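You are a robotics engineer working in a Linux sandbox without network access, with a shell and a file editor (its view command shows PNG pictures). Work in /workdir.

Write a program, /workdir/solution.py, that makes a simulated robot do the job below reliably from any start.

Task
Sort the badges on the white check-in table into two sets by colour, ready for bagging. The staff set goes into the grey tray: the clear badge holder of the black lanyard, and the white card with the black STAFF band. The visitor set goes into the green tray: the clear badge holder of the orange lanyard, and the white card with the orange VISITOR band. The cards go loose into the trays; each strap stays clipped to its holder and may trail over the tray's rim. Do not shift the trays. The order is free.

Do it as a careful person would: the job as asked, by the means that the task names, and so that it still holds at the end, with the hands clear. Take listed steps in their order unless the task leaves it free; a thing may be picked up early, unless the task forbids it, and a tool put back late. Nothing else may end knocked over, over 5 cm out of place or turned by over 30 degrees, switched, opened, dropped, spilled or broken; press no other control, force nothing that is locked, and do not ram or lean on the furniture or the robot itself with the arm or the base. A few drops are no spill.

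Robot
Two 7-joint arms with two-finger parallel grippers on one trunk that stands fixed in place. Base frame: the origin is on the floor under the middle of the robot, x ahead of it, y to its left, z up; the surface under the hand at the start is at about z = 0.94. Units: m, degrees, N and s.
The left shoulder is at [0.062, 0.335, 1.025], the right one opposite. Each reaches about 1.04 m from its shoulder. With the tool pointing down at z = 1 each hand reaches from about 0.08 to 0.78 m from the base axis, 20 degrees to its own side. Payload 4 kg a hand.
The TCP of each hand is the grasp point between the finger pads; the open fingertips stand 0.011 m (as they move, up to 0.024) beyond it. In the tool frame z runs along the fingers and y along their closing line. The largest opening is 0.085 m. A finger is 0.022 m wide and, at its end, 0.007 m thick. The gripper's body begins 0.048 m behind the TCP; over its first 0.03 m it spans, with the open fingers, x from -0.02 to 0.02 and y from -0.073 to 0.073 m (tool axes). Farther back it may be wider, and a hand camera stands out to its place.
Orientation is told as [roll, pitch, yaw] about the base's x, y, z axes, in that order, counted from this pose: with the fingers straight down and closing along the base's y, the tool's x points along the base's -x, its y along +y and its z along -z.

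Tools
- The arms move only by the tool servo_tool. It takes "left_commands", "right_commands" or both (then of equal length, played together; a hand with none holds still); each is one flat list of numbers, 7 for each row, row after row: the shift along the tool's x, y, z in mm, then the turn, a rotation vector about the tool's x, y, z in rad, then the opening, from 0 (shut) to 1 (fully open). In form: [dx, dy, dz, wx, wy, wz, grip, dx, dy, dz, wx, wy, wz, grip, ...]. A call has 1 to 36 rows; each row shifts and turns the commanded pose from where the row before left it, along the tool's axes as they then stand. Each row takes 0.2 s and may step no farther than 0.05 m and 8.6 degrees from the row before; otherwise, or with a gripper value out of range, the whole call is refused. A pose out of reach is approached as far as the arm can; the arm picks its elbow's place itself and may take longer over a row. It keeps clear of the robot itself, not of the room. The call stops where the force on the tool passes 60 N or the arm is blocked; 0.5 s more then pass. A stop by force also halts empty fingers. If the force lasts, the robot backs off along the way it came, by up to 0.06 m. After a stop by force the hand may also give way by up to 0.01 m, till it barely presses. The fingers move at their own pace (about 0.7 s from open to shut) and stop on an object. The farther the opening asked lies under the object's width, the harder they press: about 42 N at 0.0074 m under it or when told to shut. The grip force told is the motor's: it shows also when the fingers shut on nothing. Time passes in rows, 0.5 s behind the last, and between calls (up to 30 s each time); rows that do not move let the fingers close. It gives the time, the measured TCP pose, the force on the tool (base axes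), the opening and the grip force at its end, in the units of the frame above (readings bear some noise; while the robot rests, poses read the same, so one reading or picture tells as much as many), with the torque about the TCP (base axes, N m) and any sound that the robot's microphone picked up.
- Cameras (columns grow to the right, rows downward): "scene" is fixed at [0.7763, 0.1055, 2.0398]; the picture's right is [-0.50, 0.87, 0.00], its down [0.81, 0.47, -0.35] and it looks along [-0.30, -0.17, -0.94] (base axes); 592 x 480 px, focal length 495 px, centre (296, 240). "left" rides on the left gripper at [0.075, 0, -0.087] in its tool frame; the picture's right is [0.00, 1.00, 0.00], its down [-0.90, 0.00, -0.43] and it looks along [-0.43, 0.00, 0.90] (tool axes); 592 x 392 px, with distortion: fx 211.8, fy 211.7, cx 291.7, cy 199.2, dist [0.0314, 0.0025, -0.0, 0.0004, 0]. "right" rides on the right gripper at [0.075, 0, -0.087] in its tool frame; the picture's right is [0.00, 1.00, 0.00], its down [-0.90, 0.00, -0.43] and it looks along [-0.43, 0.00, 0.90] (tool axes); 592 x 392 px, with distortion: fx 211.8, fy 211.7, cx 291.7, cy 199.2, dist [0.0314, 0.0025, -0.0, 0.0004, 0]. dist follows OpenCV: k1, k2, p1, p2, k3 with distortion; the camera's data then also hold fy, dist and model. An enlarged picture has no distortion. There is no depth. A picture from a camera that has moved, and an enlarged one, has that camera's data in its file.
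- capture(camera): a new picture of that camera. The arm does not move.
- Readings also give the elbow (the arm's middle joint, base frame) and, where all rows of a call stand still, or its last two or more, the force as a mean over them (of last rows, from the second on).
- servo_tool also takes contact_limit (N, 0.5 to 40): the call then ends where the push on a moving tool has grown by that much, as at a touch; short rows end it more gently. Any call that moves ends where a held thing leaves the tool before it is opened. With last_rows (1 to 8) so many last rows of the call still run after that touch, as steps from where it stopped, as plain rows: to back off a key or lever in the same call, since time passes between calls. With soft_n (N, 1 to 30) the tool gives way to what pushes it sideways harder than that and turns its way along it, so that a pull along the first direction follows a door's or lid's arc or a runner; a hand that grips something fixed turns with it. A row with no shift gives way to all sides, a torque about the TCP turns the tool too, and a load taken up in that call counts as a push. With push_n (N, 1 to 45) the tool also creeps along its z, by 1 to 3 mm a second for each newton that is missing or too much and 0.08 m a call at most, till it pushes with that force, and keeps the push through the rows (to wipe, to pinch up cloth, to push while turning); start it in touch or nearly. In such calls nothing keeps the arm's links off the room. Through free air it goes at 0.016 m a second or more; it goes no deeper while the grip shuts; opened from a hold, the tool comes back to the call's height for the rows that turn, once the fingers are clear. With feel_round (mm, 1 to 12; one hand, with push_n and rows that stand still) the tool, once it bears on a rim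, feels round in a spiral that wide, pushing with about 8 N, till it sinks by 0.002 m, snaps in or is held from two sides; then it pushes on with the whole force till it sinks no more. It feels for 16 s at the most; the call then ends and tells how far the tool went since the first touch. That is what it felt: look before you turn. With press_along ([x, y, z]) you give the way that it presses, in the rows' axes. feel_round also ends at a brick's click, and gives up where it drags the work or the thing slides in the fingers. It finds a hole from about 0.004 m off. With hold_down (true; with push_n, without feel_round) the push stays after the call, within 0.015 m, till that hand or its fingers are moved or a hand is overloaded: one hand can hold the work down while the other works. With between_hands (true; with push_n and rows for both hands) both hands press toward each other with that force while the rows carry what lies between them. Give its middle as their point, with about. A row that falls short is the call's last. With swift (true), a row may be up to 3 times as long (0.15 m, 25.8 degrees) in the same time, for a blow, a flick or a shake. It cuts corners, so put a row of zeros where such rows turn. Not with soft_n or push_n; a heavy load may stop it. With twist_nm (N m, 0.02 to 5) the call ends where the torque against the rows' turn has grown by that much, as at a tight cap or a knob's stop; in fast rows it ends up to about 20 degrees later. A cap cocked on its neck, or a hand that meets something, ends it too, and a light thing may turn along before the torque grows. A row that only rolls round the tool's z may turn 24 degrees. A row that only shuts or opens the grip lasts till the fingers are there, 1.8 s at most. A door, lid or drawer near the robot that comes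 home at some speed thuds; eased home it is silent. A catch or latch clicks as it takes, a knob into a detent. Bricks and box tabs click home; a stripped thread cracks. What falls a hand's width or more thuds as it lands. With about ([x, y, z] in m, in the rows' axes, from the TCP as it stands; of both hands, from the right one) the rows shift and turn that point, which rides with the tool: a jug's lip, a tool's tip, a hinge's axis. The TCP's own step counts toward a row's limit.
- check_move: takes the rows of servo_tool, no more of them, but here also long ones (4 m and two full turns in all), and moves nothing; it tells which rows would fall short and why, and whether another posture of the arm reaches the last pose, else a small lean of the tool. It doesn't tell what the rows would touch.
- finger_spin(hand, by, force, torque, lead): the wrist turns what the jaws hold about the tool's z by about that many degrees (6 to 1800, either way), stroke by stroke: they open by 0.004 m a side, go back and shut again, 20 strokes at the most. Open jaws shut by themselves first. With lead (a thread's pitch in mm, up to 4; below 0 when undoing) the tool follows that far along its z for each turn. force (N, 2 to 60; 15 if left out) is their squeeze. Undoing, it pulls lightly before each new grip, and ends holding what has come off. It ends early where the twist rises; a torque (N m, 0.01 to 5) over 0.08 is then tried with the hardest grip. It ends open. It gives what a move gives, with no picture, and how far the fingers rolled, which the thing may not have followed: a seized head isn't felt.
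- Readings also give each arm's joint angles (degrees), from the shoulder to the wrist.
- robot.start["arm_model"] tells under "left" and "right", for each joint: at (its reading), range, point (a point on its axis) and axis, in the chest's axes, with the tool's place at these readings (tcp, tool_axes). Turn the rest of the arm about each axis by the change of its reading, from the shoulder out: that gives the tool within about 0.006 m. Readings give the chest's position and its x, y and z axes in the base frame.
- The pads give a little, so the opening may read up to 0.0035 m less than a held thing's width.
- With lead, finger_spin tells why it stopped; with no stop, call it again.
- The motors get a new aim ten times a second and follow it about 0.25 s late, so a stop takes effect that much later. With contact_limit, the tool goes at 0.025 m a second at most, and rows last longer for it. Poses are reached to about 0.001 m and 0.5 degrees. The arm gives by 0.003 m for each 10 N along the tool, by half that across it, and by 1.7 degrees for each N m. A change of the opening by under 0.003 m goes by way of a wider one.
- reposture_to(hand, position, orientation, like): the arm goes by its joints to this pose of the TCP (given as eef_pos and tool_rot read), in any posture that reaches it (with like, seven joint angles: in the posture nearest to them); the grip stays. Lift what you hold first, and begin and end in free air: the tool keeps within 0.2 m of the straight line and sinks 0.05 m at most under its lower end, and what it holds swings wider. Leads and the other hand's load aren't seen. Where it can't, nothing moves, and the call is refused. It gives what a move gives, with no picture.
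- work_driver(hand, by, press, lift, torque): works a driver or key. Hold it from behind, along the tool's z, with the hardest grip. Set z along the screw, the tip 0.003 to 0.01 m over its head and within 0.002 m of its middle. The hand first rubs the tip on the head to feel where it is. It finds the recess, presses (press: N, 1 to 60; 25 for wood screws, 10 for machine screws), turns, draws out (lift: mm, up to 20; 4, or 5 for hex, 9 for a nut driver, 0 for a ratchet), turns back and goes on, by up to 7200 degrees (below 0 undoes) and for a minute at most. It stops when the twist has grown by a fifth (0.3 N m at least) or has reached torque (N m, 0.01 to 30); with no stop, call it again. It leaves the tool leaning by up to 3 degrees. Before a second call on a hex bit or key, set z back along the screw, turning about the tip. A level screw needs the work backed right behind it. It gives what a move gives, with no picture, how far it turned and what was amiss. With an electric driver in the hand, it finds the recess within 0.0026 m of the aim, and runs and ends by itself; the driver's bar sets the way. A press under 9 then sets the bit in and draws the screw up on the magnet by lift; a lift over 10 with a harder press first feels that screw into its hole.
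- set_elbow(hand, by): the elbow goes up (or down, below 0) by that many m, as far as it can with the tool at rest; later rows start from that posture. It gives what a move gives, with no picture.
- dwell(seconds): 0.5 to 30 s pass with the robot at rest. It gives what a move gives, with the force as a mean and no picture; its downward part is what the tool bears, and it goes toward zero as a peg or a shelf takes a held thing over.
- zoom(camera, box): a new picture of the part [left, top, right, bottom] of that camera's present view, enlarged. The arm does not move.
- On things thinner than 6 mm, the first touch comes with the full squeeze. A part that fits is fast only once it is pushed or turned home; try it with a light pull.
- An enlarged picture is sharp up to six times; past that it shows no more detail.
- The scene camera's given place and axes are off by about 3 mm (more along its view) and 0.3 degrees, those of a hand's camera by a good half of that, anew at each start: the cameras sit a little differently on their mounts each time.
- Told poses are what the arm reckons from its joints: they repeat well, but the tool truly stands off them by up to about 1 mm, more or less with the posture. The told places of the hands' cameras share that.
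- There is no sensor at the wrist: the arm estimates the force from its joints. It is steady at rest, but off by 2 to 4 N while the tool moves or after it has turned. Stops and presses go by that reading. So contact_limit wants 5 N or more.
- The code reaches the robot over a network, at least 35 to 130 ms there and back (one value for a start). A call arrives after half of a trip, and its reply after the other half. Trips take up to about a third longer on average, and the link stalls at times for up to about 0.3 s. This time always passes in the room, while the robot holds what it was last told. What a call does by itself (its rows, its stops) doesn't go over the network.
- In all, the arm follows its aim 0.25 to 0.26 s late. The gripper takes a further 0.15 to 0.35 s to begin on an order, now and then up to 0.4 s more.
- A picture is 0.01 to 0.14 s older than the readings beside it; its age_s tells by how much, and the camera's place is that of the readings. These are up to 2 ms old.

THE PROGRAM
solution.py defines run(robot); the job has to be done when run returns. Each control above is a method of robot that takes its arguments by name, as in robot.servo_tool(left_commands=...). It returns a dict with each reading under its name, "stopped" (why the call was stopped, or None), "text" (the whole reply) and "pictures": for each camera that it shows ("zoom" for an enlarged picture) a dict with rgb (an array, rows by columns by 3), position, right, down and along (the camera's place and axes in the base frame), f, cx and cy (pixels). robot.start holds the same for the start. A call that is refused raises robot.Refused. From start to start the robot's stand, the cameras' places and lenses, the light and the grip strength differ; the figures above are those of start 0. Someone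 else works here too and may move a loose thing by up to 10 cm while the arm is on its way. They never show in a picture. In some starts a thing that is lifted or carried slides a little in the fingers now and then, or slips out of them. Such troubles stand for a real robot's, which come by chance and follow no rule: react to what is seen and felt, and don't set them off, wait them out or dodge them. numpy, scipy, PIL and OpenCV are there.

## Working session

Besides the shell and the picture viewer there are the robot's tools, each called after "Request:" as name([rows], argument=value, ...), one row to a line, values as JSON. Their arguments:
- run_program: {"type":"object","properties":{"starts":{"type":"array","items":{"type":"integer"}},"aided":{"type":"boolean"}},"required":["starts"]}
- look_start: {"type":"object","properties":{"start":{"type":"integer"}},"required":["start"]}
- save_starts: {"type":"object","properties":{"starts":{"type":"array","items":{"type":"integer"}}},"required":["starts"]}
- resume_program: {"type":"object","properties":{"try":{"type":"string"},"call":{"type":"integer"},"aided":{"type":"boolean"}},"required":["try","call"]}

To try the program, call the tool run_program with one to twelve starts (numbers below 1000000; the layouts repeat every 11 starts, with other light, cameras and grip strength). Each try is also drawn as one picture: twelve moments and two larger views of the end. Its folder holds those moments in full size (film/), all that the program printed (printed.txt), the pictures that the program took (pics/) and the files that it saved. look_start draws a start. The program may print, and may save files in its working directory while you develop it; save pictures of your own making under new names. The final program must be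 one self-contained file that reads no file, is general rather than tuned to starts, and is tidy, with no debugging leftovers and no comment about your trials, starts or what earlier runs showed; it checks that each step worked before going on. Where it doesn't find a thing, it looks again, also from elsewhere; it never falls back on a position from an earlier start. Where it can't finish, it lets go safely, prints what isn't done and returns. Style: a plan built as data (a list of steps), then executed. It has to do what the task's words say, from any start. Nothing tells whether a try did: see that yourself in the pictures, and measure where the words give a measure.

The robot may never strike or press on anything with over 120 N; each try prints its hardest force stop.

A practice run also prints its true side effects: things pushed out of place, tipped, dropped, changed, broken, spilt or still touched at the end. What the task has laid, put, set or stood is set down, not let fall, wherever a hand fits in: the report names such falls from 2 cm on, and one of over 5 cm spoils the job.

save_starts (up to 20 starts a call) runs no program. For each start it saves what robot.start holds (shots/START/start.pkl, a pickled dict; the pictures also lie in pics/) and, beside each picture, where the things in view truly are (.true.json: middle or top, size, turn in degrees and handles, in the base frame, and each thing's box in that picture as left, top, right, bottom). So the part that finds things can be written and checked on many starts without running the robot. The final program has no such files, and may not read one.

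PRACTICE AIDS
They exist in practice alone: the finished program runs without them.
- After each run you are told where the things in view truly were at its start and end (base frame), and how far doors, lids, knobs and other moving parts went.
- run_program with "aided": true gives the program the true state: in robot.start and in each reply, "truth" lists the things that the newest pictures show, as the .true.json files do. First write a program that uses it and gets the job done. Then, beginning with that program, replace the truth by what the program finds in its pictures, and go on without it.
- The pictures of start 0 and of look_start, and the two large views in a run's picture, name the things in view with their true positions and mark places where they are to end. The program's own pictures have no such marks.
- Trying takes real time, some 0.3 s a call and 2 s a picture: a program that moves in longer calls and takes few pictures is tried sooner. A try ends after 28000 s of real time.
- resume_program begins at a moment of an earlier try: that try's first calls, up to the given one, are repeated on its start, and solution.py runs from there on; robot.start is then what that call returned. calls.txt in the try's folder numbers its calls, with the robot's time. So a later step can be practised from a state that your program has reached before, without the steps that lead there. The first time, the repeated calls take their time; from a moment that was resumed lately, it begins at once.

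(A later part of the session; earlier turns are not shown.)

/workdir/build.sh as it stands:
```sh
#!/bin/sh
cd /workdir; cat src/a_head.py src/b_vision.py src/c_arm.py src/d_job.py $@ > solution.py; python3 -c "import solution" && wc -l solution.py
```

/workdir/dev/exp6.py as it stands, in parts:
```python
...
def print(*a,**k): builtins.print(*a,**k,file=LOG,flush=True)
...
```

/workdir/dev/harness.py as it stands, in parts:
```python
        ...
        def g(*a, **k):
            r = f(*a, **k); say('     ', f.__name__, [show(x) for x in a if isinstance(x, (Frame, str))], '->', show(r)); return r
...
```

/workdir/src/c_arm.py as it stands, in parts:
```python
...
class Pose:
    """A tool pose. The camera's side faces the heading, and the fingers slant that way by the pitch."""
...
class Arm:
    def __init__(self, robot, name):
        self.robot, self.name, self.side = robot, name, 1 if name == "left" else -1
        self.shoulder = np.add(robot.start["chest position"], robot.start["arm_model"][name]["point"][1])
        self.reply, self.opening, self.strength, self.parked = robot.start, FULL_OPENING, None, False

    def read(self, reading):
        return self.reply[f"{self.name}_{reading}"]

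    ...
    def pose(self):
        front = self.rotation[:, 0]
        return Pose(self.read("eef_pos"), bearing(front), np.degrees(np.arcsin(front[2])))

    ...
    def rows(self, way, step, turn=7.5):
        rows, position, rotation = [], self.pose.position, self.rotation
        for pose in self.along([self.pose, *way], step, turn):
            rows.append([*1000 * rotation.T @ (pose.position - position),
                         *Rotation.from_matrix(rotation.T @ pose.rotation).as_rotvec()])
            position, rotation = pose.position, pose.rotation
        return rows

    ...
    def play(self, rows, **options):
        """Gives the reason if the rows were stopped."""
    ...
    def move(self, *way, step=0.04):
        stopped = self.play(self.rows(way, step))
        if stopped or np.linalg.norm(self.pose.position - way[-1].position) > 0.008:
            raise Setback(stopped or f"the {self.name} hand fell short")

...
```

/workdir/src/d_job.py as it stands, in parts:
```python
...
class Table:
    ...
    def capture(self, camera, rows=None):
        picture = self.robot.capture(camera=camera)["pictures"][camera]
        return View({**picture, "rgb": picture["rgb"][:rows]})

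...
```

```bash
cd /workdir && cat > dev/lg.sh <<'E'
#!/bin/sh
sed 's/stopped in row \([0-9]*\) ([a-z]* hand): the force on the tool changed.*/TOUCH\1/; s/stopped in row \([0-9]*\) ([a-z]* hand): the held thing left.*/LOST\1/; s/, / /g; s/set_jaws//; s/lay_at_edge/edge/' | cut -c1-${1:-190}
E
chmod +x dev/lg.sh; grep -n "green" runs/011_start21/log.txt | cut -c1-80; echo; tail -42 runs/011_start21/log.txt | head -34 | dev/lg.sh; for s in 20 22 27; do echo $s; grep -B2 -m4 "lay_down>lower l.*w0.07" runs/011_start$s/log.txt | dev/lg.sh; done; grep -h -B2 "confirm>move r.*w0.08" runs/011_start20/log.txt | dev/lg.sh
```

```text
10:      find_tray ['green'] -> F(0.7800,0.2169,179.8)
42:      find_tray ['green'] -> F(0.7801,0.2169,-0.2)
64:      find_tray ['green'] -> F(0.7801,0.2169,179.7)
96:      find_tray ['green'] -> F(0.7799,0.2226,-179.3)
118:      find_tray ['green'] -> F(0.7786,0.2336,1.0)
131:      find_tray ['green'] -> F(0.7786,0.2337,0.9)
151:      find_tray ['green'] -> F(0.7780,0.2416,2.3)
164:      find_tray ['green'] -> F(0.7779,0.2420,2.4)
186:      find_tray ['green'] -> F(0.7780,0.2335,1.3)

130 withdraw>park r t228.0 p[0.2802 -0.6102 1.15] r[0.0 -0.2 129.8] F[1.3 -2.3 -1.3] w0.0835 g0.1 q[-52 6 0 81 0 93 2] 
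131 locate>survey>capture scene 
      find_edge ['F(0.3000,0.0000,0.0)'] -> F(0.2987,0.0000,-0.4)
      find_tray ['grey'] -> F(0.8670,-0.1180,89.9)
      find_tray ['green'] -> F(0.7780,0.2416,2.3)
      things_in ['scene'] -> cardF(0.8769,-0.0808,178.6) s1.00 k1.00 o-0.17 | cardF(0.8410,0.2376,3.0) s1.00 k1.01 o0.36 | holderF(0.3334,0.0204,179.8) s0.96 k1.01 o0.59 | holderF(0.8771,-0.
140 pick_up>ways_to_tray>can_follow l ok
141 pick_up>move l t246.9 p[0.3304 0.0196 1.0989] r[0.3 24.9 -0.1] F[-2.4 1.3 3.3] w0.0644 g0.1 q[19 32 -36 65 -2 104 127] 
142 pick_up>take>move l t248.6 p[0.3298 0.0208 1.0289] r[-0.2 25.1 -0.5] F[-4.0 2.2 1.4] w0.085 g0.0 q[17 34 -36 76 0 93 129] 
143 pick_up>take>capture left 
      find_near ['holder' 'F(0.3334,0.0204,179.8)'] -> F(0.3350,0.0216,-179.6)
144 pick_up>take>move l t251.0 p[0.3316 0.0209 0.9678] r[-0.1 24.9 0.4] F[-3.2 1.0 -1.0] w0.085 g0.2 q[17 37 -35 82 1 83 130] 
145 pick_up>take>lower l t253.7 p[0.3317 0.022 0.9534] r[0.0 24.9 0.5] F[-2.3 -1.0 2.7] w0.085 g0.2 q[17 38 -35 84 2 81 130] TOUCH10
146 pick_up>take>squeeze> l t256.7 p[0.3331 0.0225 0.9579] r[0.3 25.0 0.7] F[-1.6 1.9 6.6] w0.0722 g14.8 q[17 37 -35 83 2 82 130] 
147 pick_up>take l t258.7 p[0.3303 0.0215 0.9683] r[-0.3 25.0 0.5] F[-1.6 0.1 1.8] w0.0722 g14.4 q[16 36 -36 83 1 83 130] 
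148 carry>capture scene 
      find_tray ['grey'] -> F(0.8670,-0.1252,90.2)
      find_tray ['green'] -> F(0.7779,0.2420,2.4)
149 carry>convey>move l t265.8 p[0.5241 0.2309 0.9919] r[-0.2 24.9 -178.0] F[1.5 -0.6 2.3] w0.0722 g14.4 q[32 11 18 111 7 35 -22] 
150 carry>convey>move l t268.4 p[0.7124 0.2394 1.0489] r[0.4 25.1 -177.3] F[1.9 -1.0 0.3] w0.0722 g14.3 q[19 32 15 69 -5 56 -8] 
151 carry>capture left 
      find_edge ['F(0.9078,0.2474,2.4)'] -> None
      find_edge ['F(0.7615,0.1412,-87.6)'] -> F(0.7616,0.1385,-88.7)
      find_edge ['F(0.7532,0.3411,92.4)'] -> F(0.7535,0.3345,91.8)
      find_rim ['F(0.7779,0.2420,2.4)'] -> F(0.7781,0.2374,2.4)
152 carry>convey>move l t269.4 p[0.712 0.2352 1.0491] r[-0.3 25.2 -177.6] F[1.2 -1.2 0.4] w0.0722 g15.3 q[20 32 16 69 -4 56 -9] 
153 lay_down>lower l t273.6 p[0.7467 0.2359 0.9697] r[0.0 25.1 -177.9] F[-2.0 0.7 2.2] w0.0722 g14.6 q[17 39 14 70 -6 47 -7] 
154 lay_down>lower l t275.3 p[0.7474 0.2356 0.9619] r[-0.1 24.7 -177.9] F[0.1 -0.7 0.4] w0.0722 g14.6 q[17 40 14 70 -6 47 -7] 
155 lay_down>release> l t277.1 p[0.7474 0.2359 0.9616] r[-0.1 24.7 -177.4] F[0.4 -0.6 -0.5] w0.0835 g0.0 q[17 40 14 70 -6 47 -8] 
156 lay_down>release l t278.3 p[0.7471 0.236 0.9821] r[-0.1 24.7 -177.4] F[1.3 0.9 -2.6] w0.0835 g0.0 q[17 39 14 68 -6 50 -8] 
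157 confirm>move l t279.7 p[0.7474 0.236 1.0386] r[0.3 24.8 -177.7] F[2.0 -1.6 -1.1] w0.0835 g0.0 q[18 37 16 61 -7 58 -6] 
158 confirm>capture left 
      find_near ['holder' 'F(0.7441,0.2360,2.4)'] -> F(0.7445,0.2350,0.2)
159 locate>park l t281.0 p[0.7471 0.2368 1.07] r[0.0 25.0 -177.8] F[2.6 0.2 -1.6] w0.0835 g0.1 q[17 37 16 56 -7 64 -7] 
20
      find_rim ['F(0.7758,0.2259,0.9)'] -> F(0.7759,0.2197,0.9)
177 carry>convey>move l t304.3 p[0.7106 0.2186 1.0491] r[0.1 25.1 -179.3] F[-3.2 -0.5 2.3] w0.072 g14.2 q[22 32 18 68 -6 56 -7] 
178 lay_down>lower l t308.7 p[0.7414 0.2189 0.9808] r[0.1 25.4 -178.7] F[0.4 1.3 1.7] w0.072 g14.2 q[20 39 16 70 -8 48 -7] TOUCH18
179 lay_down>lower l t310.1 p[0.7411 0.2192 0.9807] r[0.0 24.8 -178.8] F[-0.4 -1.0 -1.8] w0.072 g14.2 q[20 39 16 69 -8 49 -7] TOUCH4
180 lay_down>lower l t311.4 p[0.7419 0.219 0.9805] r[-0.3 25.1 -179.3] F[0.1 1.1 3.0] w0.072 g14.0 q[20 39 16 69 -7 48 -6] TOUCH3
181 lay_down>lower l t312.8 p[0.741 0.2192 0.9805] r[-0.2 25.1 -179.3] F[0.0 1.0 1.9] w0.072 g14.2 q[20 39 16 69 -7 48 -6] TOUCH4
22
      find_rim ['F(0.6786,0.1629,0.0)'] -> F(0.6786,0.1676,0.0)
167 carry>convey>move l t261.4 p[0.613 0.1677 1.0496] r[0.1 25.1 -180.0] F[-0.4 -2.3 2.1] w0.072 g17.6 q[10 22 -15 85 20 52 -33] 
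168 lay_down>lower l t265.6 p[0.644 0.1672 0.9804] r[0.0 24.9 179.9] F[0.6 -3.2 2.5] w0.072 g17.7 q[11 29 -13 87 22 43 -35] TOUCH18
169 lay_down>lower l t267.0 p[0.6433 0.1677 0.9804] r[-0.1 24.8 180.0] F[-0.3 0.0 1.0] w0.072 g18.5 q[11 29 -13 87 22 43 -35] TOUCH4
170 lay_down>lower l t268.3 p[0.6446 0.1674 0.9801] r[-0.2 25.1 179.9] F[-0.9 -1.0 1.1] w0.072 g17.9 q[12 29 -12 87 22 43 -35] TOUCH3
171 lay_down>lower l t269.6 p[0.6439 0.1673 0.98] r[-0.1 24.9 -179.9] F[1.4 0.0 0.6] w0.072 g18.7 q[12 29 -12 87 22 43 -35] TOUCH4
27
      find_rim ['F(0.7758,0.2151,-0.2)'] -> F(0.7759,0.2199,-0.2)
177 carry>convey>move l t297.7 p[0.7102 0.2188 1.0484] r[-0.3 24.9 179.6] F[3.9 1.6 -3.0] w0.0719 g12.6 q[22 32 18 68 -7 56 -5] 
178 lay_down>lower l t302.1 p[0.7418 0.2206 0.979] r[0.0 25.6 179.8] F[0.0 0.5 2.1] w0.0719 g12.3 q[20 38 17 70 -9 47 -4] TOUCH18
179 lay_down>lower l t303.5 p[0.742 0.2205 0.9789] r[0.1 24.9 179.8] F[0.3 0.2 1.6] w0.0719 g12.3 q[20 39 16 69 -9 48 -4] TOUCH4
180 lay_down>lower l t304.9 p[0.7422 0.2201 0.9783] r[0.1 24.9 179.8] F[-1.2 0.8 1.1] w0.0719 g12.8 q[20 39 16 69 -9 48 -4] TOUCH2
181 lay_down>lower l t306.4 p[0.7423 0.2203 0.9781] r[0.0 24.9 179.8] F[-1.5 0.0 -0.1] w0.0719 g12.5 q[20 39 16 69 -9 48 -4] TOUCH4
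150 lay_down>release> r t254.3 p[0.8789 -0.1559 0.9606] r[-0.2 29.9 -179.7] F[0.5 -1.6 -0.5] w0.0835 g0.1 q[8 65 -36 26 44 66 -25] 
151 lay_down>release r t255.6 p[0.8778 -0.1561 0.9803] r[-0.2 29.9 -179.7] F[0.4 -2.7 -1.4] w0.0835 g0.1 q[9 65 -36 22 44 69 -23] 
152 confirm>move r t257.0 p[0.878 -0.1553 1.029] r[0.3 30.5 -179.4] F[0.8 -2.4 -0.8] w0.0835 g0.0 q[15 69 -36 1 43 81 -14] 
```

```bash
cd /workdir && for s in 20 21 22 23 24 25 26 27; do echo "== $s $(grep 'measure_strength [lr]' runs/011_start$s/log.txt | grep -o ' g[0-9.]*' | tr '\n' ' ')"; grep -E "lay_at_edge>(take>squeeze|take [lr]|convey)" runs/011_start$s/log.txt | dev/lg.sh 300 | python3 -c "
import sys,re
for l in sys.stdin:
    m=re.search(r'^\d+ (\S+) (\w) t\S+ p\[\S+ \S+ (\S+)\] r\[\S+ (\S+) \S+\] F\[.*?\] w(\S+) g(\S+) q\[.*?\] ?(.*)',l)
    if 'squeeze' in m[1]: print('\n  ',m[2],'pitch',round(float(m[4])),end=' ')
    print('|',m[3][2:],m[5][3:],m[6],m[7],end='')
print()" | grep .; done
```

```text
== 20  g19.0  g18.1 
   r pitch 25 | 9633 529 5.2 | 9705 515 0.0 LOST6
   r pitch 25 | 9641 513 0.1 LOST9
   r pitch 25 | 9635 52 2.2 | 97 513 0.0 
   r pitch 25 | 9632 529 3.5 | 9694 515 0.0 LOST6
   r pitch 25 | 9633 529 4.8 | 9703 524 4.0 | 9775 524 3.8 | 968 524 3.4 
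   l pitch 20 | 9631 529 2.3 | 9715 524 2.8 | 9765 524 2.0 | 9673 524 2.7 
== 21  g23.1  g22.4 
   r pitch 25 | 9629 526 4.0 | 9719 526 3.1 | 977 523 3.0 | 9676 523 2.4 
   l pitch 20 | 9621 526 4.3 | 9711 526 3.3 | 9765 523 3.1 | 9685 523 2.9 
== 22  g31.7  g31.1 
   r pitch 25 | 9648 515 0.1 LOST4
   r pitch 25 | 9633 527 3.2 | 9721 527 2.9 | 9771 527 2.0 | 9678 527 2.2 
   l pitch 17 | 9643 628 2.3 LOST8
   l pitch 17 | 9628 527 2.6 | 9717 525 0.0 
   l pitch 17 | 9626 527 2.7 | 9712 527 1.6 | 9766 527 1.4 | 9677 527 1.3 
== 23  g24.9  g25.1 
   r pitch 25 | 9649 512 0.2 LOST4
   r pitch 26 | 9634 516 1.5 | 9722 512 0.1 
   r pitch 25 | 9632 528 3.4 | 9712 524 2.3 | 9772 524 2.7 | 9677 528 2.4 
   l pitch 20 | 9629 528 3.5 | 9711 528 3.0 | 9773 524 2.9 | 9674 528 2.6 
== 24  g20.8  g21.3 
   r pitch 25 | 9642 513 0.1 LOST7
   r pitch 25 | 9635 521 1.5 | 971 513 0.1 
   r pitch 25 | 9636 521 1.6 LOST7
   r pitch 25 | 9635 524 2.6 | 9709 528 2.8 | 9766 528 2.4 | 9682 528 2.4 
   l pitch 20 | 963 528 4.1 | 9708 528 2.6 | 9766 513 0.0 LOST8
   l pitch 20 | 9631 528 3.6 | 9722 528 2.1 | 977 528 2.5 | 9678 528 2.1 
== 25  g28.2  g31.5 
   r pitch 25 | 9635 528 2.2 | 9708 528 0.6 
   r pitch 25 | 9636 528 3.3 | 9716 528 2.4 | 9766 528 3.2 | 9674 525 2.4 
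   l pitch 17 | 9633 522 0.6 LOST6
   l pitch 17 | 9628 525 1.6 | 9723 522 0.0 
   l pitch 17 | 9629 528 3.3 | 971 528 2.8 | 9763 514 0.0 LOST4
   l pitch 17 | 9627 528 3.4 | 9715 528 2.1 | 9756 528 2.3 | 9676 528 2.0 
== 26  g32.8  g30.9 
   r pitch 25 | 9625 528 2.9 | 9714 528 2.1 | 9771 528 2.2 | 9678 528 1.8 
   l pitch 20 | 9634 528 2.7 | 9727 528 1.9 | 9767 521 0.0 
   l pitch 20 | 965 521 0.1 LOST4
   l pitch 20 | 9635 528 1.9 | 973 521 0.1 
   l pitch 20 | 9632 533 3.0 | 9719 528 1.6 | 9764 523 0.0 LOST4
   l pitch 20 | 9639 521 0.4 LOST6
   l pitch 20 | 9635 521 1.6 | 9724 516 0.0 
   l pitch 20 | 9633 528 3.1 | 9719 528 2.4 | 9755 528 2.0 | 9686 528 1.8 
== 27  g25.3  g23.6 
   r pitch 25 | 9625 527 3.3 | 9689 527 3.2 | 9775 527 2.9 | 9679 527 2.1 
   l pitch 20 | 9629 527 3.7 | 9715 527 3.2 | 9769 512 0.0 LOST8
   l pitch 20 | 963 527 3.4 | 9725 527 2.6 | 9764 527 2.4 | 9676 527 2.5 
```

```bash
cd /workdir && sed -n '93,118p' runs/011_start21/log.txt | dev/lg.sh; cat > dev/x1.py <<'E'


def run(robot):
    L, R = Arm(robot, 'left'), Arm(robot, 'right')
    L.opening = 0.072 - 0.0074 * 13 / 31.7
    p = L.pose
    R.move(Pose([0.5, -0.2, 1.15], 90, 40), Pose([0.6, -0.04, 1.05], 90, 75))
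    def look():
        r = robot.zoom(camera='right', box=[196, 60, 396, 200])
        r2 = robot.capture(camera='right')
        print(np.round(L.pose.position, 3), L.read('contact_force'), [(t['name'][:6], t['centre'], t.get('tilt')) for t in r2['truth'] if t['centre'][1] > 0.1 and 'card' not in t['name'] and 'sign' not in t['name']])
    look()
    for k in (0.3, 0.5, 0.65, 0.8, 0.9):
        L.play(L.rows([Pose(p.position + k * np.array([0.035, 0, -0.079]), p.heading, p.pitch)], 0.005), contact_limit=8); look()
E
sed -i 's/robot.start\["arm_model"\]\[name\]\["point"\]\[1\])/[0.062, 0.335 * self.side, 0])/' src/c_arm.py; ./build.sh dev/x1.py
```

```text
86 pick_up>take l t150.3 p[0.2832 0.2497 0.9744] r[0.1 16.7 179.8] F[0.3 -0.5 1.1] w0.0538 g15.4 q[-26 -22 -36 135 -14 46 -2] 
87 carry>capture scene 
      find_tray ['grey'] -> F(0.8672,-0.1182,90.1)
      find_tray ['green'] -> F(0.7799,0.2226,-179.3)
88 carry>convey>move l t153.3 p[0.5008 0.218 0.996] r[-0.3 17.2 -179.3] F[-1.0 -0.8 0.8] w0.0538 g14.7 q[-22 19 -52 104 30 52 -43] 
89 carry>convey>move l t156.5 p[0.7899 0.2209 1.0283] r[-0.4 17.1 -179.6] F[-1.6 -2.0 1.8] w0.0538 g15.4 q[2 57 -39 27 39 85 -19] 
90 carry>capture left 
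      find_edge ['F(0.9099,0.2243,0.7)'] -> F(0.9080,0.2243,0.4)
      find_edge ['F(0.8361,0.1233,-89.3)'] -> F(0.8362,0.1215,-90.0)
      find_edge ['F(0.8336,0.3233,90.7)'] -> F(0.8337,0.3173,90.6)
      find_rim ['F(0.7799,0.2226,0.7)'] -> F(0.7780,0.2187,0.7)
91 carry>convey>move l t157.5 p[0.7898 0.2191 1.0277] r[0.1 17.1 -179.4] F[0.0 -1.3 2.2] w0.0538 g15.5 q[2 57 -40 27 39 85 -19] 
92 lay_down>lower l t160.5 p[0.8102 0.2197 0.9734] r[0.1 17.1 -179.1] F[1.2 0.4 -0.4] w0.0538 g15.7 q[1 61 -41 28 42 80 -21] 
93 lay_down>lower l t162.1 p[0.8103 0.219 0.9653] r[0.1 17.0 -178.9] F[-1.8 -0.3 -0.3] w0.0538 g15.1 q[1 61 -41 30 42 79 -22] 
94 lay_down>release> l t164.1 p[0.8103 0.219 0.9653] r[0.1 17.0 -179.4] F[-2.6 -0.9 0.6] w0.0644 g0.0 q[1 61 -41 30 42 79 -21] 
95 lay_down>release l t165.3 p[0.8094 0.2192 0.9856] r[0.1 17.1 -179.5] F[-2.1 -0.5 0.2] w0.0644 g0.1 q[2 61 -41 26 41 82 -19] 
96 confirm>move l t170.8 p[0.8076 0.2162 1.0425] r[0.2 17.4 -179.1] F[0.8 -1.4 0.9] w0.0644 g0.1 q[11 64 60 2 -56 98 -9] 
97 confirm>capture left 
      find_near ['card' 'F(0.8410,0.2195,0.7)'] -> F(0.8411,0.2400,3.1)
98 locate>park l t171.8 p[0.8082 0.2194 1.0404] r[0.2 17.2 -178.9] F[0.9 0.8 2.3] w0.0644 g0.1 q[11 64 59 2 -56 98 -9] 
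99 locate>park l t174.5 p[0.6968 0.2361 1.1299] r[0.2 17.2 -178.9] F[-2.4 2.9 0.0] w0.0644 g0.0 q[32 43 66 45 -44 92 9] 
100 locate>park l t178.9 p[0.2805 0.6102 1.1497] r[0.1 0.0 -129.9] F[0.7 0.2 -0.1] w0.0644 g0.1 q[-49 6 3 81 0 93 2] 
101 locate>survey>capture scene 
      find_edge ['F(0.3000,0.0000,0.0)'] -> F(0.2987,0.0000,-0.4)
      find_tray ['grey'] -> F(0.8671,-0.1174,90.3)
      find_tray ['green'] -> F(0.7786,0.2336,1.0)
957 solution.py
```

Request:
resume_program(try="011_start22", call=167, aided=true)

```text
start 22: the program ran to its end; ended at 276 s after 18 calls; force stops 0; side effects: lanyard orange holder is still touched; picture: runs/012_start22/film.png
truly, at the start (base frame, m): long black lanyard's badge holder middle [0.476, -0.29, 0.942], turned -81.0 degrees; packed tray middle [0.77, -0.17, 0.965], turned 0.0 degrees; orange lanyard's badge holder middle [0.235, -0.03, 0.942], turned -180.0 degrees; returns tray middle [0.68, 0.17, 0.965], turned -90.0 degrees; access card middle [0.29, 0.1, 0.94], turned -90.0 degrees; access card middle [0.29, 0.22, 0.94], turned -90.0 degrees; orange lanyard middle [0.288, -0.139, 0.945], its own corners [[0.291, -0.094, 0.941], [0.31, -0.088, 0.943], [0.292, -0.094, 0.943], [0.31, -0.087, 0.941]], 76% lying open; tape crimp middle [0.296, -0.076, 0.943], turned to 8.8 degrees (shut -170.0, open 170.0); swivel ring middle [0.289, -0.058, 0.944], turned to -0.0 degrees (shut 0.0, open 360.0); snap hook middle [0.283, -0.038, 0.943], turned to -71.0 degrees (shut -76.0, open 75.0); tape crimp middle [0.469, -0.197, 0.942], turned to -5.9 degrees (shut -170.0, open 170.0); swivel ring middle [0.469, -0.216, 0.943], turned to -0.0 degrees (shut 0.0, open 360.0); snap hook middle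 [0.469, -0.237, 0.943], turned to -9.3 degrees (shut -75.0, open 75.0); long black lanyard middle [0.576, -0.088, 0.943], its own corners [[0.479, -0.181, 0.941], [0.479, -0.181, 0.943], [0.459, -0.181, 0.943], [0.459, -0.181, 0.941]], 61% lying open
truly, at the end (base frame, m): long black lanyard's badge holder middle [0.778, -0.205, 0.945], turned 0.0 degrees; packed tray middle [0.77, -0.17, 0.965], turned 0.0 degrees; orange lanyard's badge holder middle [0.641, 0.167, 0.963], turned -2.0 degrees; returns tray middle [0.681, 0.169, 0.965], turned -89.0 degrees; access card middle [0.778, -0.131, 0.943], turned -180.0 degrees; access card middle [0.745, 0.169, 0.944], turned 4.0 degrees; snap hook middle [0.596, 0.168, 0.972], turned to -75.9 degrees (shut -76.0, open 75.0); swivel ring middle [0.589, 0.166, 0.952], turned to 89.7 degrees (shut 0.0, open 360.0); tape crimp middle [0.575, 0.162, 0.951], turned to 92.3 degrees (shut -170.0, open 170.0); long black lanyard middle [0.623, -0.109, 0.952], its own corners [[0.684, -0.208, 0.972], [0.685, -0.208, 0.972], [0.69, -0.227, 0.972], [0.689, -0.227, 0.972]], 54% lying open; orange lanyard middle [0.47, 0.087, 0.956], its own corners [[0.564, 0.149, 0.957], [0.559, 0.169, 0.956], [0.564, 0.149, 0.956], [0.559, 0.169, 0.957]], 65% lying open; tape crimp middle [0.693, -0.216, 0.958], turned to -71.6 degrees (shut -170.0, open 170.0); swivel ring middle [0.704, -0.213, 0.946], turned to -0.0 degrees (shut 0.0, open 360.0); snap hook middle [0.724, -0.208, 0.946], turned to 14.2 degrees (shut -75.0, open 75.0); check-in sign middle [0.67, 0.497, 0.961], turned -88.0 degrees
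truly, parts that move: tape crimp turns from -170 (shut) to 170 (open) degrees: 8.8 at the start, 8.8 to 8.8 on the way, 8.8 at the end; swivel ring turns from 0 (shut) to 360 (open) degrees: -0 at the start, -0 to -0 on the way, -0 at the end; snap hook turns from -76 (shut) to 75 (open) degrees: -71 at the start, -71 to -71 on the way, -71 at the end; tape crimp turns from -170 (shut) to 170 (open) degrees: -5.9 at the start, -5.9 to -5.9 on the way, -5.9 at the end; swivel ring turns from 0 (shut) to 360 (open) degrees: -0 at the start, -0 to -0 on the way, -0 at the end; snap hook turns from -75 (shut) to 75 (open) degrees: -9.3 at the start, -9.3 to -9.3 on the way, -9.3 at the end; snap hook turns from -76 (shut) to 75 (open) degrees: -71 at the start, -75.9 to -69 on the way, -75.9 at the end; snap hook turns from -75 (shut) to 75 (open) degrees: -9.3 at the start, -9.3 to 43.3 on the way, 12.8 at the end
[0.613 0.168 1.05 ] [-0.4, -2.3, 2.1] [('orange', [0.61, 0.167, 1.032], 0), ('return', [0.68, 0.17, 0.965], 0), ('snap h', [0.565, 0.168, 1.024], None), ('swivel', [0.565, 0.166, 1.003], None), ('tape c', [0.554, 0.162, 0.993], None)]
[0.623 0.168 1.026] [1.5, 1.2, 0.2] [('orange', [0.62, 0.167, 1.009], 0), ('return', [0.68, 0.17, 0.965], 0), ('snap h', [0.575, 0.169, 1.001], None), ('swivel', [0.574, 0.17, 0.98], None), ('tape c', [0.566, 0.167, 0.983], None)]
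[0.631 0.167 1.01 ] [-1.6, -1.7, 2.1] [('orange', [0.628, 0.167, 0.993], 0), ('return', [0.68, 0.17, 0.965], 0), ('snap h', [0.582, 0.169, 0.985], None), ('swivel', [0.582, 0.17, 0.964], None), ('tape c', [0.574, 0.167, 0.968], None)]
[0.636 0.168 0.997] [-0.3, 1.0, -1.2] [('orange', [0.633, 0.168, 0.98], 6), ('return', [0.681, 0.169, 0.965], 0), ('snap h', [0.587, 0.17, 0.977], None), ('swivel', [0.585, 0.171, 0.956], None), ('tape c', [0.576, 0.166, 0.959], None)]
[0.641 0.168 0.987] [1.3, 2.2, 1.5] [('orange', [0.637, 0.168, 0.97], 13), ('return', [0.681, 0.169, 0.965], 0), ('snap h', [0.592, 0.169, 0.973], None), ('swivel', [0.588, 0.167, 0.952], None), ('tape c', [0.575, 0.162, 0.951], None)]
[0.644 0.167 0.981] [-0.2, -0.2, 4.7] [('orange', [0.641, 0.167, 0.963], 20), ('return', [0.681, 0.169, 0.965], 0), ('snap h', [0.596, 0.168, 0.972], None), ('swivel', [0.589, 0.166, 0.952], None), ('tape c', [0.575, 0.162, 0.951], None)]
```

```bash
cd /workdir && ls && cat build.sh && wc -l src/* && cat src/a_head.py src/b_vision.py
```

```text
build.sh
dev
pics
runs
shots
solution.py
src
start0
viz
#!/bin/sh
cd /workdir; cat src/a_head.py src/b_vision.py src/c_arm.py src/d_job.py $@ > solution.py; python3 -c "import solution" && wc -l solution.py
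   82 src/a_head.py
  325 src/b_vision.py
  148 src/c_arm.py
  388 src/d_job.py
  943 total
"""Sorts the staff and the visitor badge set into their trays.

The scene camera finds the things and the hand camera aims each grip. A holder is taken by its
sides where it lies. A card is too thin for a firm grip on the table, so the fingertips first
move it until it juts out over the table's edge, and it is taken by its sides there.
Lengths are in m, angles in degrees and forces in N, unless a name says otherwise.
"""
from collections import Counter, namedtuple
from itertools import dropwhile, product

import cv2
import numpy as np
from scipy.optimize import least_squares
from scipy.spatial import ConvexHull
from scipy.spatial.transform import Rotation

Item = namedtuple("Item", "name kind colour tray")
ITEMS = [
    Item("STAFF card", "card", "black", "grey"),
    Item("VISITOR card", "card", "orange", "green"),
    Item("holder of the black lanyard", "holder", "black", "grey"),
    Item("holder of the orange lanyard", "holder", "orange", "green"),
]

TABLE_Z = 0.94
FLOOR_Z = TABLE_Z + 0.003
RIM_Z = TABLE_Z + 0.05
HALF_SIZE = {"card": (0.0428, 0.027), "holder": (0.052, 0.036), "tray": (0.13, 0.10)}
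THICKNESS = {"card": 0.001, "holder": 0.003}


class Setback(Exception):
    """A step did not work out; the hand has to withdraw and look again."""


# ---------------------------------------------------------------- plane geometry

def wrap(angle):
    return (angle + 180.0) % 360.0 - 180.0


def unit(angle):
    return np.array([np.cos(np.radians(angle)), np.sin(np.radians(angle))])


def bearing(vector):
    return float(np.degrees(np.arctan2(vector[1], vector[0])))


def grid(first, second):
    return np.stack(np.meshgrid(first, second, indexing="ij"), -1)


def lattice(u_from, u_to, v_from, v_to, step=0.002):
    return grid(np.arange(u_from, u_to + 1e-9, step), np.arange(v_from, v_to + 1e-9, step))


def corners(kind):
    return np.array([[1, 1], [-1, 1], [-1, -1], [1, -1]]) * HALF_SIZE[kind]


class Frame:
    """A place and a direction on the table: u runs along the direction, v to its left."""

    def __init__(self, xy, yaw):
        self.xy, self.yaw = np.array(xy, float), float(wrap(yaw))
        self.axes = np.array([unit(yaw), unit(yaw + 90)])

    def to_base(self, uv):
        return self.xy + np.asarray(uv) @ self.axes

    def to_local(self, xy):
        return (np.asarray(xy) - self.xy) @ self.axes.T

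    def moved(self, u=0.0, v=0.0, turn=0.0):
        return Frame(self.to_base([u, v]), self.yaw + turn)

    def outside(self, kind, xy):
        """How far points lie outside the outline of such a thing here; below 0 inside it."""
        return (np.abs(self.to_local(xy)) - HALF_SIZE[kind]).max(-1)


# ---------------------------------------------------------------- vision

Thing = namedtuple("Thing", "kind frame score scale orangeness")
LIGHT, BLUE, RED, SEEN = range(4)
ROWS_ABOVE_FINGERS = 215


def log_colours(picture):
    return np.log(np.asarray(picture["rgb"], np.float32) + 8)


def table_colour(picture):
    """The table is the bulk of a picture's bright part."""
    colours = log_colours(picture)[::3, ::3].reshape(-1, 3)
    light = colours.mean(1)
    return np.median(colours[light > np.percentile(light, 90) - 0.4], 0)


class View:
    """A picture as lightness, blueness and redness relative to the table's colour."""

    def __init__(self, picture, table=None):
        self.picture = picture
        self.table = table_colour(picture) if table is None else table
        r, g, b = np.moveaxis(log_colours(picture) - self.table, -1, 0)
        self.channels = np.dstack([(r + g + b) / 3, b - (r + g) / 2, r - g, np.ones_like(r)])
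        self.eye = np.array(picture["position"], float)

    def pixels(self, xy, z):
        camera = self.picture
        rays = np.concatenate([xy, np.full(np.shape(xy)[:-1] + (1,), z)], -1) - self.eye
        depth = np.maximum(rays @ camera["along"], 1e-3)
        x, y = rays @ camera["right"] / depth, rays @ camera["down"] / depth
        if camera.get("dist") is not None:
            k1, k2, p1, p2, k3 = camera["dist"]
            r2 = x * x + y * y
            gain = 1 + r2 * (k1 + r2 * (k2 + r2 * k3))
            x, y = (x * gain + 2 * p1 * x * y + p2 * (r2 + 2 * x * x),
                    y * gain + 2 * p2 * x * y + p1 * (r2 + 2 * y * y))
        return np.stack([camera["cx"] + camera["f"] * x,
                         camera["cy"] + camera.get("fy", camera["f"]) * y], -1)

    def sample(self, xy, z):
        """The channels at a grid of points at height z; all zero outside the picture."""
        where = np.clip(self.pixels(xy, z) - 0.5, -9, 9999).astype(np.float32)
        return cv2.remap(self.channels, where, None, cv2.INTER_LINEAR)

    def expose_like(self, other, area):
        """Evens out the difference in exposure to another view, over a grid of points."""
        mine, theirs = self.sample(area, TABLE_Z), other.sample(area, TABLE_Z)
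        shared = np.minimum(mine, theirs)[..., SEEN] > 0.99
        bright = shared & (theirs[..., LIGHT] >= np.median(theirs[shared, LIGHT]))
        self.channels[..., :SEEN] += np.median((theirs - mine)[bright, :SEEN], 0)


def is_orange(colour):
    return (colour[..., RED] > 0.3) & (colour[..., BLUE] < -0.25)


def is_green(colour):
    return (colour[..., RED] < -0.24) & (colour[..., RED] + colour[..., BLUE] < -0.14)


def is_black(colour):
    return (colour[..., LIGHT] < -0.8) & ~is_green(colour) & ~is_orange(colour)


def is_grey(colour):
    return (colour[..., LIGHT] < -0.45) & (colour[..., BLUE] - colour[..., RED] / 2 > 0.18) & ~is_green(colour)


def whiteness(colour):
    return colour[..., LIGHT] + colour[..., BLUE] * 2 / 3


def ramp(value, low, high):
    return np.clip((value - low) / (high - low), 0, 1)


class BoxMeans:
    """Mean colour of a box (in mm) laid round every second cell of a top view at once."""
    REACH_MM = 60

    def __init__(self, top, cell_mm):
        sums = np.moveaxis(cv2.integral(top, sdepth=cv2.CV_32F), -1, 0)
        self.phases = {(u, v): sums[:, u::2, v::2].copy() for u in (0, 1) for v in (0, 1)}
        self.cell_mm, self.border = cell_mm, round(self.REACH_MM / cell_mm)
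        self.shape = [(size + 1) // 2 - self.border for size in sums.shape[1:]]

    def __call__(self, u_span, v_span):
        (u0, u1), (v0, v1) = (sorted(self.border + round(end / self.cell_mm) for end in span)
                              for span in (u_span, v_span))
        a, b, c, d = (self.phases[u % 2, v % 2][:, u // 2:, v // 2:][:, :self.shape[0], :self.shape[1]]
                      for u, v in ((u1, v1), (u0, v1), (u1, v0), (u0, v0)))
        return np.moveaxis((a - b - c + d) / ((u1 - u0) * (v1 - v0)), 0, -1)

    def across_side(self, u_span, v, depth):
        """The colours just inside and just outside a stretch of a long side."""
        out = np.sign(v) * depth
        return self(u_span, (v - out, v)), self(u_span, (v, v + out))

    def across_end(self, u, v_span, depth):
        out = np.sign(u) * depth
        return self((u - out, u), v_span), self((u, u + out), v_span)


def holder_score(mean):
    """Clear plastic: bluer than the table, lighter than a tray, and so all round its outline."""
    def plastic(colour):
        return (ramp(colour[..., BLUE], 0.01, 0.06) * ramp(colour[..., LIGHT], -0.85, -0.65)
                * (np.abs(colour[..., RED]) < 0.25))

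    outline = [mean.across_side(u, v, 6) for u in ((-48, -16), (-16, 16), (16, 48)) for v in (-36, 36)]
    outline += [mean.across_end(u, v, 6) for u in (-52, 52) for v in ((-32, -4), (4, 32))]
    edges = [plastic(inner) * np.maximum(ramp((inner - outer)[..., BLUE], 0.015, 0.085),
                                         ramp((inner - outer)[..., LIGHT], 0.2, 0.5))
             for inner, outer in outline]
    face = [plastic(mean(u, v)) for u in ((-44, -16), (-16, 16), (16, 44)) for v in ((-28, 0), (0, 28))]
    return np.mean(edges, 0) * ramp(np.mean(face, 0), 0.1, 0.6)


def card_score(mean):
    """A white rectangle with a number and, along its +v side, a band with lettering."""
    thirds = ((-42, -14), (-14, 14), (14, 42))
    band = [ramp(whiteness(mean(u, (0, 6)) - mean(u, (8, 26))), 0.1, 0.45) for u in thirds]
    plain = [mean.across_side(u, -27, 4) for u in thirds] + [mean.across_end(u, (-26, 6), 4) for u in (-43, 43)]
    dyed = [mean.across_side((-42, 42), 27, 4)] + [mean.across_end(u, (8, 26), 4) for u in (-43, 43)]
    edges = [ramp(whiteness(inner - outer), 0.01, 0.09) for inner, outer in plain]
    edges += [ramp(np.abs(inner - outer)[..., :SEEN].max(-1), 0.08, 0.3) for inner, outer in dyed]
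    band_ends = np.maximum(whiteness(mean((-42, -34), (10, 24))), whiteness(mean((34, 42), (10, 24))))
    lettering = ramp(whiteness(mean((-24, 24), (12, 22))) - band_ends, 0.03, 0.2)
    number = ramp(whiteness(mean((6, 20), (-18, 4)) - mean((-36, 2), (-16, 0))), 0.02, 0.1)
    return np.mean(band, 0) * np.mean(edges, 0) * (2 + lettering + number) / 4


SCORES = {"card": card_score, "holder": holder_score}


def score_at(view, kind, frame, z):
    cells = (np.arange(2 * BoxMeans.REACH_MM) + 0.5 - BoxMeans.REACH_MM) / 1000
    return float(SCORES[kind](BoxMeans(view.sample(frame.to_base(grid(cells, cells)), z), 1))[0, 0])


def rough_places(view, kind, area, z, yaws):
    """The best few places for such a thing among the points of an area, in any of these turns."""
    cell, border, found = 0.002, BoxMeans.REACH_MM / 1000, []
    for yaw in yaws:
        turned = Frame([0, 0], yaw)
        low, high = turned.to_local(area).min(0) - 0.015, turned.to_local(area).max(0) + 0.015
        cells = [np.arange(a - border, b + border, cell) + cell / 2 for a, b in zip(low, high)]
        score = SCORES[kind](BoxMeans(view.sample(turned.to_base(grid(*cells)), z), 1000 * cell))
        score = cv2.GaussianBlur(score.astype(np.float32), (3, 3), 0.5)
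        peaks = (score > 0.3) & (score == cv2.dilate(score, np.ones((7, 7))))
        found += [(score[tuple(at)], Frame(turned.to_base(low + 2 * cell * at), yaw)) for at in np.argwhere(peaks)]
    places = []
    for _, frame in sorted(found, key=lambda entry: -entry[0]):
        if (np.abs(area - frame.xy).max(-1).min() < 0.02
                and all(np.linalg.norm(frame.xy - other.xy) > 0.02 for other in places)):
            places.append(frame)
    return places[:6]


def fit_outline(view, kind, frame, z):
    """Snaps a rough place to the outline; also gives its scale and the share of it that fits."""
    half, scale = np.array(HALF_SIZE[kind]), 1.0
    across = np.arange(-24, 25) * 0.00025
    step = np.r_[np.ones(6), 0, -np.ones(6)]
    for _ in range(3):
        rows, shifts = [], []
        for axis, sign, part in product((0, 1), (-1, 1), (-0.72, -0.36, 0, 0.36, 0.72)):
            normal, tangent = sign * np.eye(2)[axis], np.eye(2)[1 - axis]
            middle = (normal + part * tangent) * half * scale
            stretch = grid(across, np.linspace(-0.18, 0.18, 16) * half[1 - axis]) @ [normal, tangent]
            profile = view.sample(frame.to_base(middle + stretch), z).mean(1)
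            if profile[:, SEEN].min() > 0.99:
                profile = profile * [1, 3, 1, 0]
                contrast = profile[:12].mean(0) - profile[-12:].mean(0)
                shifts.append(across[6 + np.argmax(np.correlate(profile @ contrast, step))])
                rows.append([*normal, middle[0] * normal[1] - middle[1] * normal[0], middle @ normal])
        if len(rows) < 10:
            return frame, scale, 0.0
        fit = least_squares(lambda p: np.r_[np.array(rows) @ p - shifts, 0.005 * p[3]], np.zeros(4),
                            loss="soft_l1", f_scale=0.0003, x_scale=[1, 1, 25, 25], gtol=1e-12)
        du, dv, turn, growth = fit.x
        frame, scale = frame.moved(du, dv, np.degrees(turn)), scale * (1 + growth)
    return frame, scale, np.sum(np.abs(fit.fun[:-1]) < 0.001) / 20


def roughness(patch):
    """How much the lightness wavers across a patch sampled in mm; high on a metal hook."""
    return float(np.abs(np.diff(patch[:, ::2, LIGHT], 2, axis=1)).mean())


def strap_orangeness(view, frame, z):
    """Above 0 where the hook at the frame's -u end leads to an orange strap."""
    rays = []
    for swing in range(-96, 97, 8):
        ray = view.sample(frame.moved(-0.045, turn=180 + swing).to_base(lattice(0, 0.08, -0.007, 0.007, 0.001)), z)
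        orange, black = ((mask[32:40].mean() + mask[58:76].mean() - mask[8:26].mean()) / 2
                         for mask in (is_orange(ray), is_black(ray)))
        rays.append((3 * roughness(ray[2:30]) + max(orange, black / 2), orange - max(black, 0.1)))
    return max(rays)[1]


def describe(view, kind, frame, z):
    """The thing at about this place; a holder's u points away from its hook."""
    frame, scale, fitting = fit_outline(view, kind, frame, z)
    score = score_at(view, kind, frame, z) * ramp(fitting, 0.2, 0.7) * ramp(abs(scale - 1), 0.2, 0.05)
    if kind == "card":
        band = view.sample(frame.to_base(lattice(-0.04, 0.04, 0.01, 0.024)), z)
        return Thing(kind, frame, score, scale, np.median(band[..., RED]) - 0.15)
    slot = lattice(-0.051, -0.041, -0.012, 0.012, 0.001)
    hook, turn = max((roughness(view.sample(frame.moved(turn=turn).to_base(slot), z)), turn) for turn in (0, 180))
    frame = frame.moved(turn=turn)
    return Thing(kind, frame, score * ramp(hook, -0.03, 0.06), scale, strap_orangeness(view, frame, z))


def distinct(things):
    """The believable things, best first, without those that overlap a better one of their kind."""
    kept = []
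    for thing in sorted(things, key=lambda thing: abs(thing.scale - 1) - thing.score):
        face = thing.frame.to_base(lattice(-0.8, 0.8, -0.8, 0.8, 0.4) * HALF_SIZE[thing.kind])
        if thing.score > 0.55 and all(other.kind != thing.kind or other.frame.outside(other.kind, face).min() > 0
                                      for other in kept):
            kept.append(thing)
    return kept


def find_things(view, kind, area, yaws=None):
    """The cards or holders whose middles lie in an area (a list of points), best first."""
    z = TABLE_Z + THICKNESS[kind]
    if yaws is None:
        yaws = np.arange(0, 360 if kind == "card" else 180, 7.5)
    return distinct(describe(view, kind, frame, z) for frame in rough_places(view, kind, area, z, yaws))


def find_near(view, kind, frame):
    """The exact place of a thing that lies at about this frame, facing the same way; or None."""
    area = frame.to_base(lattice(-0.01, 0.01, -0.01, 0.01, 0.01)).reshape(-1, 2)
    yaws = [frame.yaw + end + turn for end in (0, 180) for turn in (-14, -7, 0, 7, 14)]
    for thing in find_things(view, kind, area, yaws):
        return thing.frame.moved(turn=180 * (abs(wrap(thing.frame.yaw - frame.yaw)) > 90))
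    return None


def card_shift(view, frame, z):
    """How far along u a held card sits from this frame, by its band, which shows even in shade."""
    patch = view.sample(frame.to_base(lattice(-0.08, 0.08, -0.016, 0.016, 0.001)), z)
    white = whiteness(patch)
    contrast = ramp(np.abs(white[:, 3:] - white[:, :-3]), 0.1, 0.3) * (patch[..., SEEN].min(1) > 0.99)[:, None]
    fit = np.array([np.correlate(line, np.r_[-np.ones(6), np.ones(85), -np.ones(6)]) for line in contrast.T]).max(0)
    return (fit.argmax() - len(fit) // 2) / 1000 if fit.max() > 60 else None


def find_tray(view, colour):
    """Fits a tray's silhouette to a patch of its colour; gives its frame or None."""
    cell = 0.002
    points = lattice(0.2, 1.25, -0.7, 0.7, cell)
    top = cv2.blur(view.sample(points, RIM_Z), (3, 3))
    mask = (is_green if colour == "green" else is_grey)(top).astype(np.uint8)
    disc = cv2.getStructuringElement(cv2.MORPH_ELLIPSE, (19, 19))
    mask = cv2.morphologyEx(cv2.medianBlur(mask, 5), cv2.MORPH_CLOSE, disc)
    cv2.drawContours(mask, cv2.findContours(mask, cv2.RETR_EXTERNAL, cv2.CHAIN_APPROX_NONE)[0], -1, 1, -1)
    mask = cv2.morphologyEx(mask, cv2.MORPH_OPEN, disc)
    well_seen = cv2.erode(top[..., SEEN], np.ones((7, 7))) > 0.99
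    shrink = (view.eye[2] - RIM_Z) / (view.eye[2] - TABLE_Z)

    def misfit(pose, outline):
        rim = Frame(pose[:2], pose[2]).to_base(corners("tray"))
        foot = view.eye[:2] + (rim - view.eye[:2]) * shrink
        hull = ConvexHull(np.vstack([rim, foot])).equations
        return (outline @ hull[:, :2].T + hull[:, 2]).max(1)

    best, most = None, 0.42
    for contour in cv2.findContours(mask, cv2.RETR_EXTERNAL, cv2.CHAIN_APPROX_NONE)[0]:
        columns, rows = contour[::2, 0].T
        outline = points[rows, columns][well_seen[rows, columns]]
        if not 0.025 < cv2.contourArea(contour) * cell ** 2 < 0.085 or len(outline) < 80:
            continue
        middle, _, yaw = cv2.minAreaRect(outline.astype(np.float32))
        for turn in (0, 90):
            fit = least_squares(misfit, [*middle, yaw + turn], args=(outline,), loss="cauchy",
                                f_scale=0.003, x_scale=[1, 1, 500])
            matched = np.sum(np.abs(fit.fun) < 0.005) * 2 * cell
            if matched > most and np.mean(fit.fun > 0.015) < 0.15:
                best, most = Frame(fit.x[:2], fit.x[2]), matched
    return best


def find_edge(view, guess, depth, length, z=TABLE_Z):
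    """A straight edge near a guess, as a frame whose u points from dark to light; or None."""
    points = grid(np.arange(-depth - 0.01, depth + 0.01, 0.0005), np.linspace(-length, length, 80))
    top = view.sample(guess.to_base(points), z)
    light = np.clip(top[..., LIGHT], -0.9, 0.1)
    rise = cv2.filter2D(light, -1, np.r_[-np.ones(8), 0, np.ones(8)][:, None] / 8)
    usable = ((top[..., SEEN] > 0.99) & ~is_orange(top)).astype(np.uint8)
    rise *= cv2.erode(usable, np.ones((21, 1)), borderValue=0)
    marks = points[(rise > 0.15) & (rise == cv2.dilate(rise, np.ones((121, 1))))]
    best = np.zeros(len(marks), bool)
    for slope in np.arange(-0.4, 0.4, 0.005) if len(marks) else ():
        offset = marks[:, 0] - slope * marks[:, 1]
        near = np.abs(offset[:, None] - offset) < 0.002
        best = max(best, near[near.sum(1).argmax()], key=np.sum)
    if best.sum() < 24:
        return None
    slope, offset = np.polyfit(marks[best, 1], marks[best, 0], 1)
    return guess.moved(offset, turn=-np.degrees(np.arctan(slope)))


def find_rim(view, tray, half, hand):
    """Corrects a tray's frame by the far wall and the side walls, seen from a hand above it."""
    ahead = tray.to_local(hand)[0] + 0.045
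    walls = [(tray.moved(half[0]), 0.07)] + [(tray.moved(ahead, side * half[1], side * 90), 0.02) for side in (-1, 1)]
    normals, shifts = [], []
    for guess, length in walls:
        edge = find_edge(view, guess, 0.025, length, RIM_Z)
        if edge and abs(wrap(edge.yaw - guess.yaw)) < 6:
            normals.append(guess.axes[0])
            shifts.append(guess.to_local(edge.xy)[0])
    if len(shifts) < 2:
        return None
    shift = np.linalg.lstsq(normals, shifts, rcond=0.01)[0]
    return Frame(tray.xy + shift, tray.yaw) if np.abs(normals @ shift - shifts).max() < 0.006 else None
```

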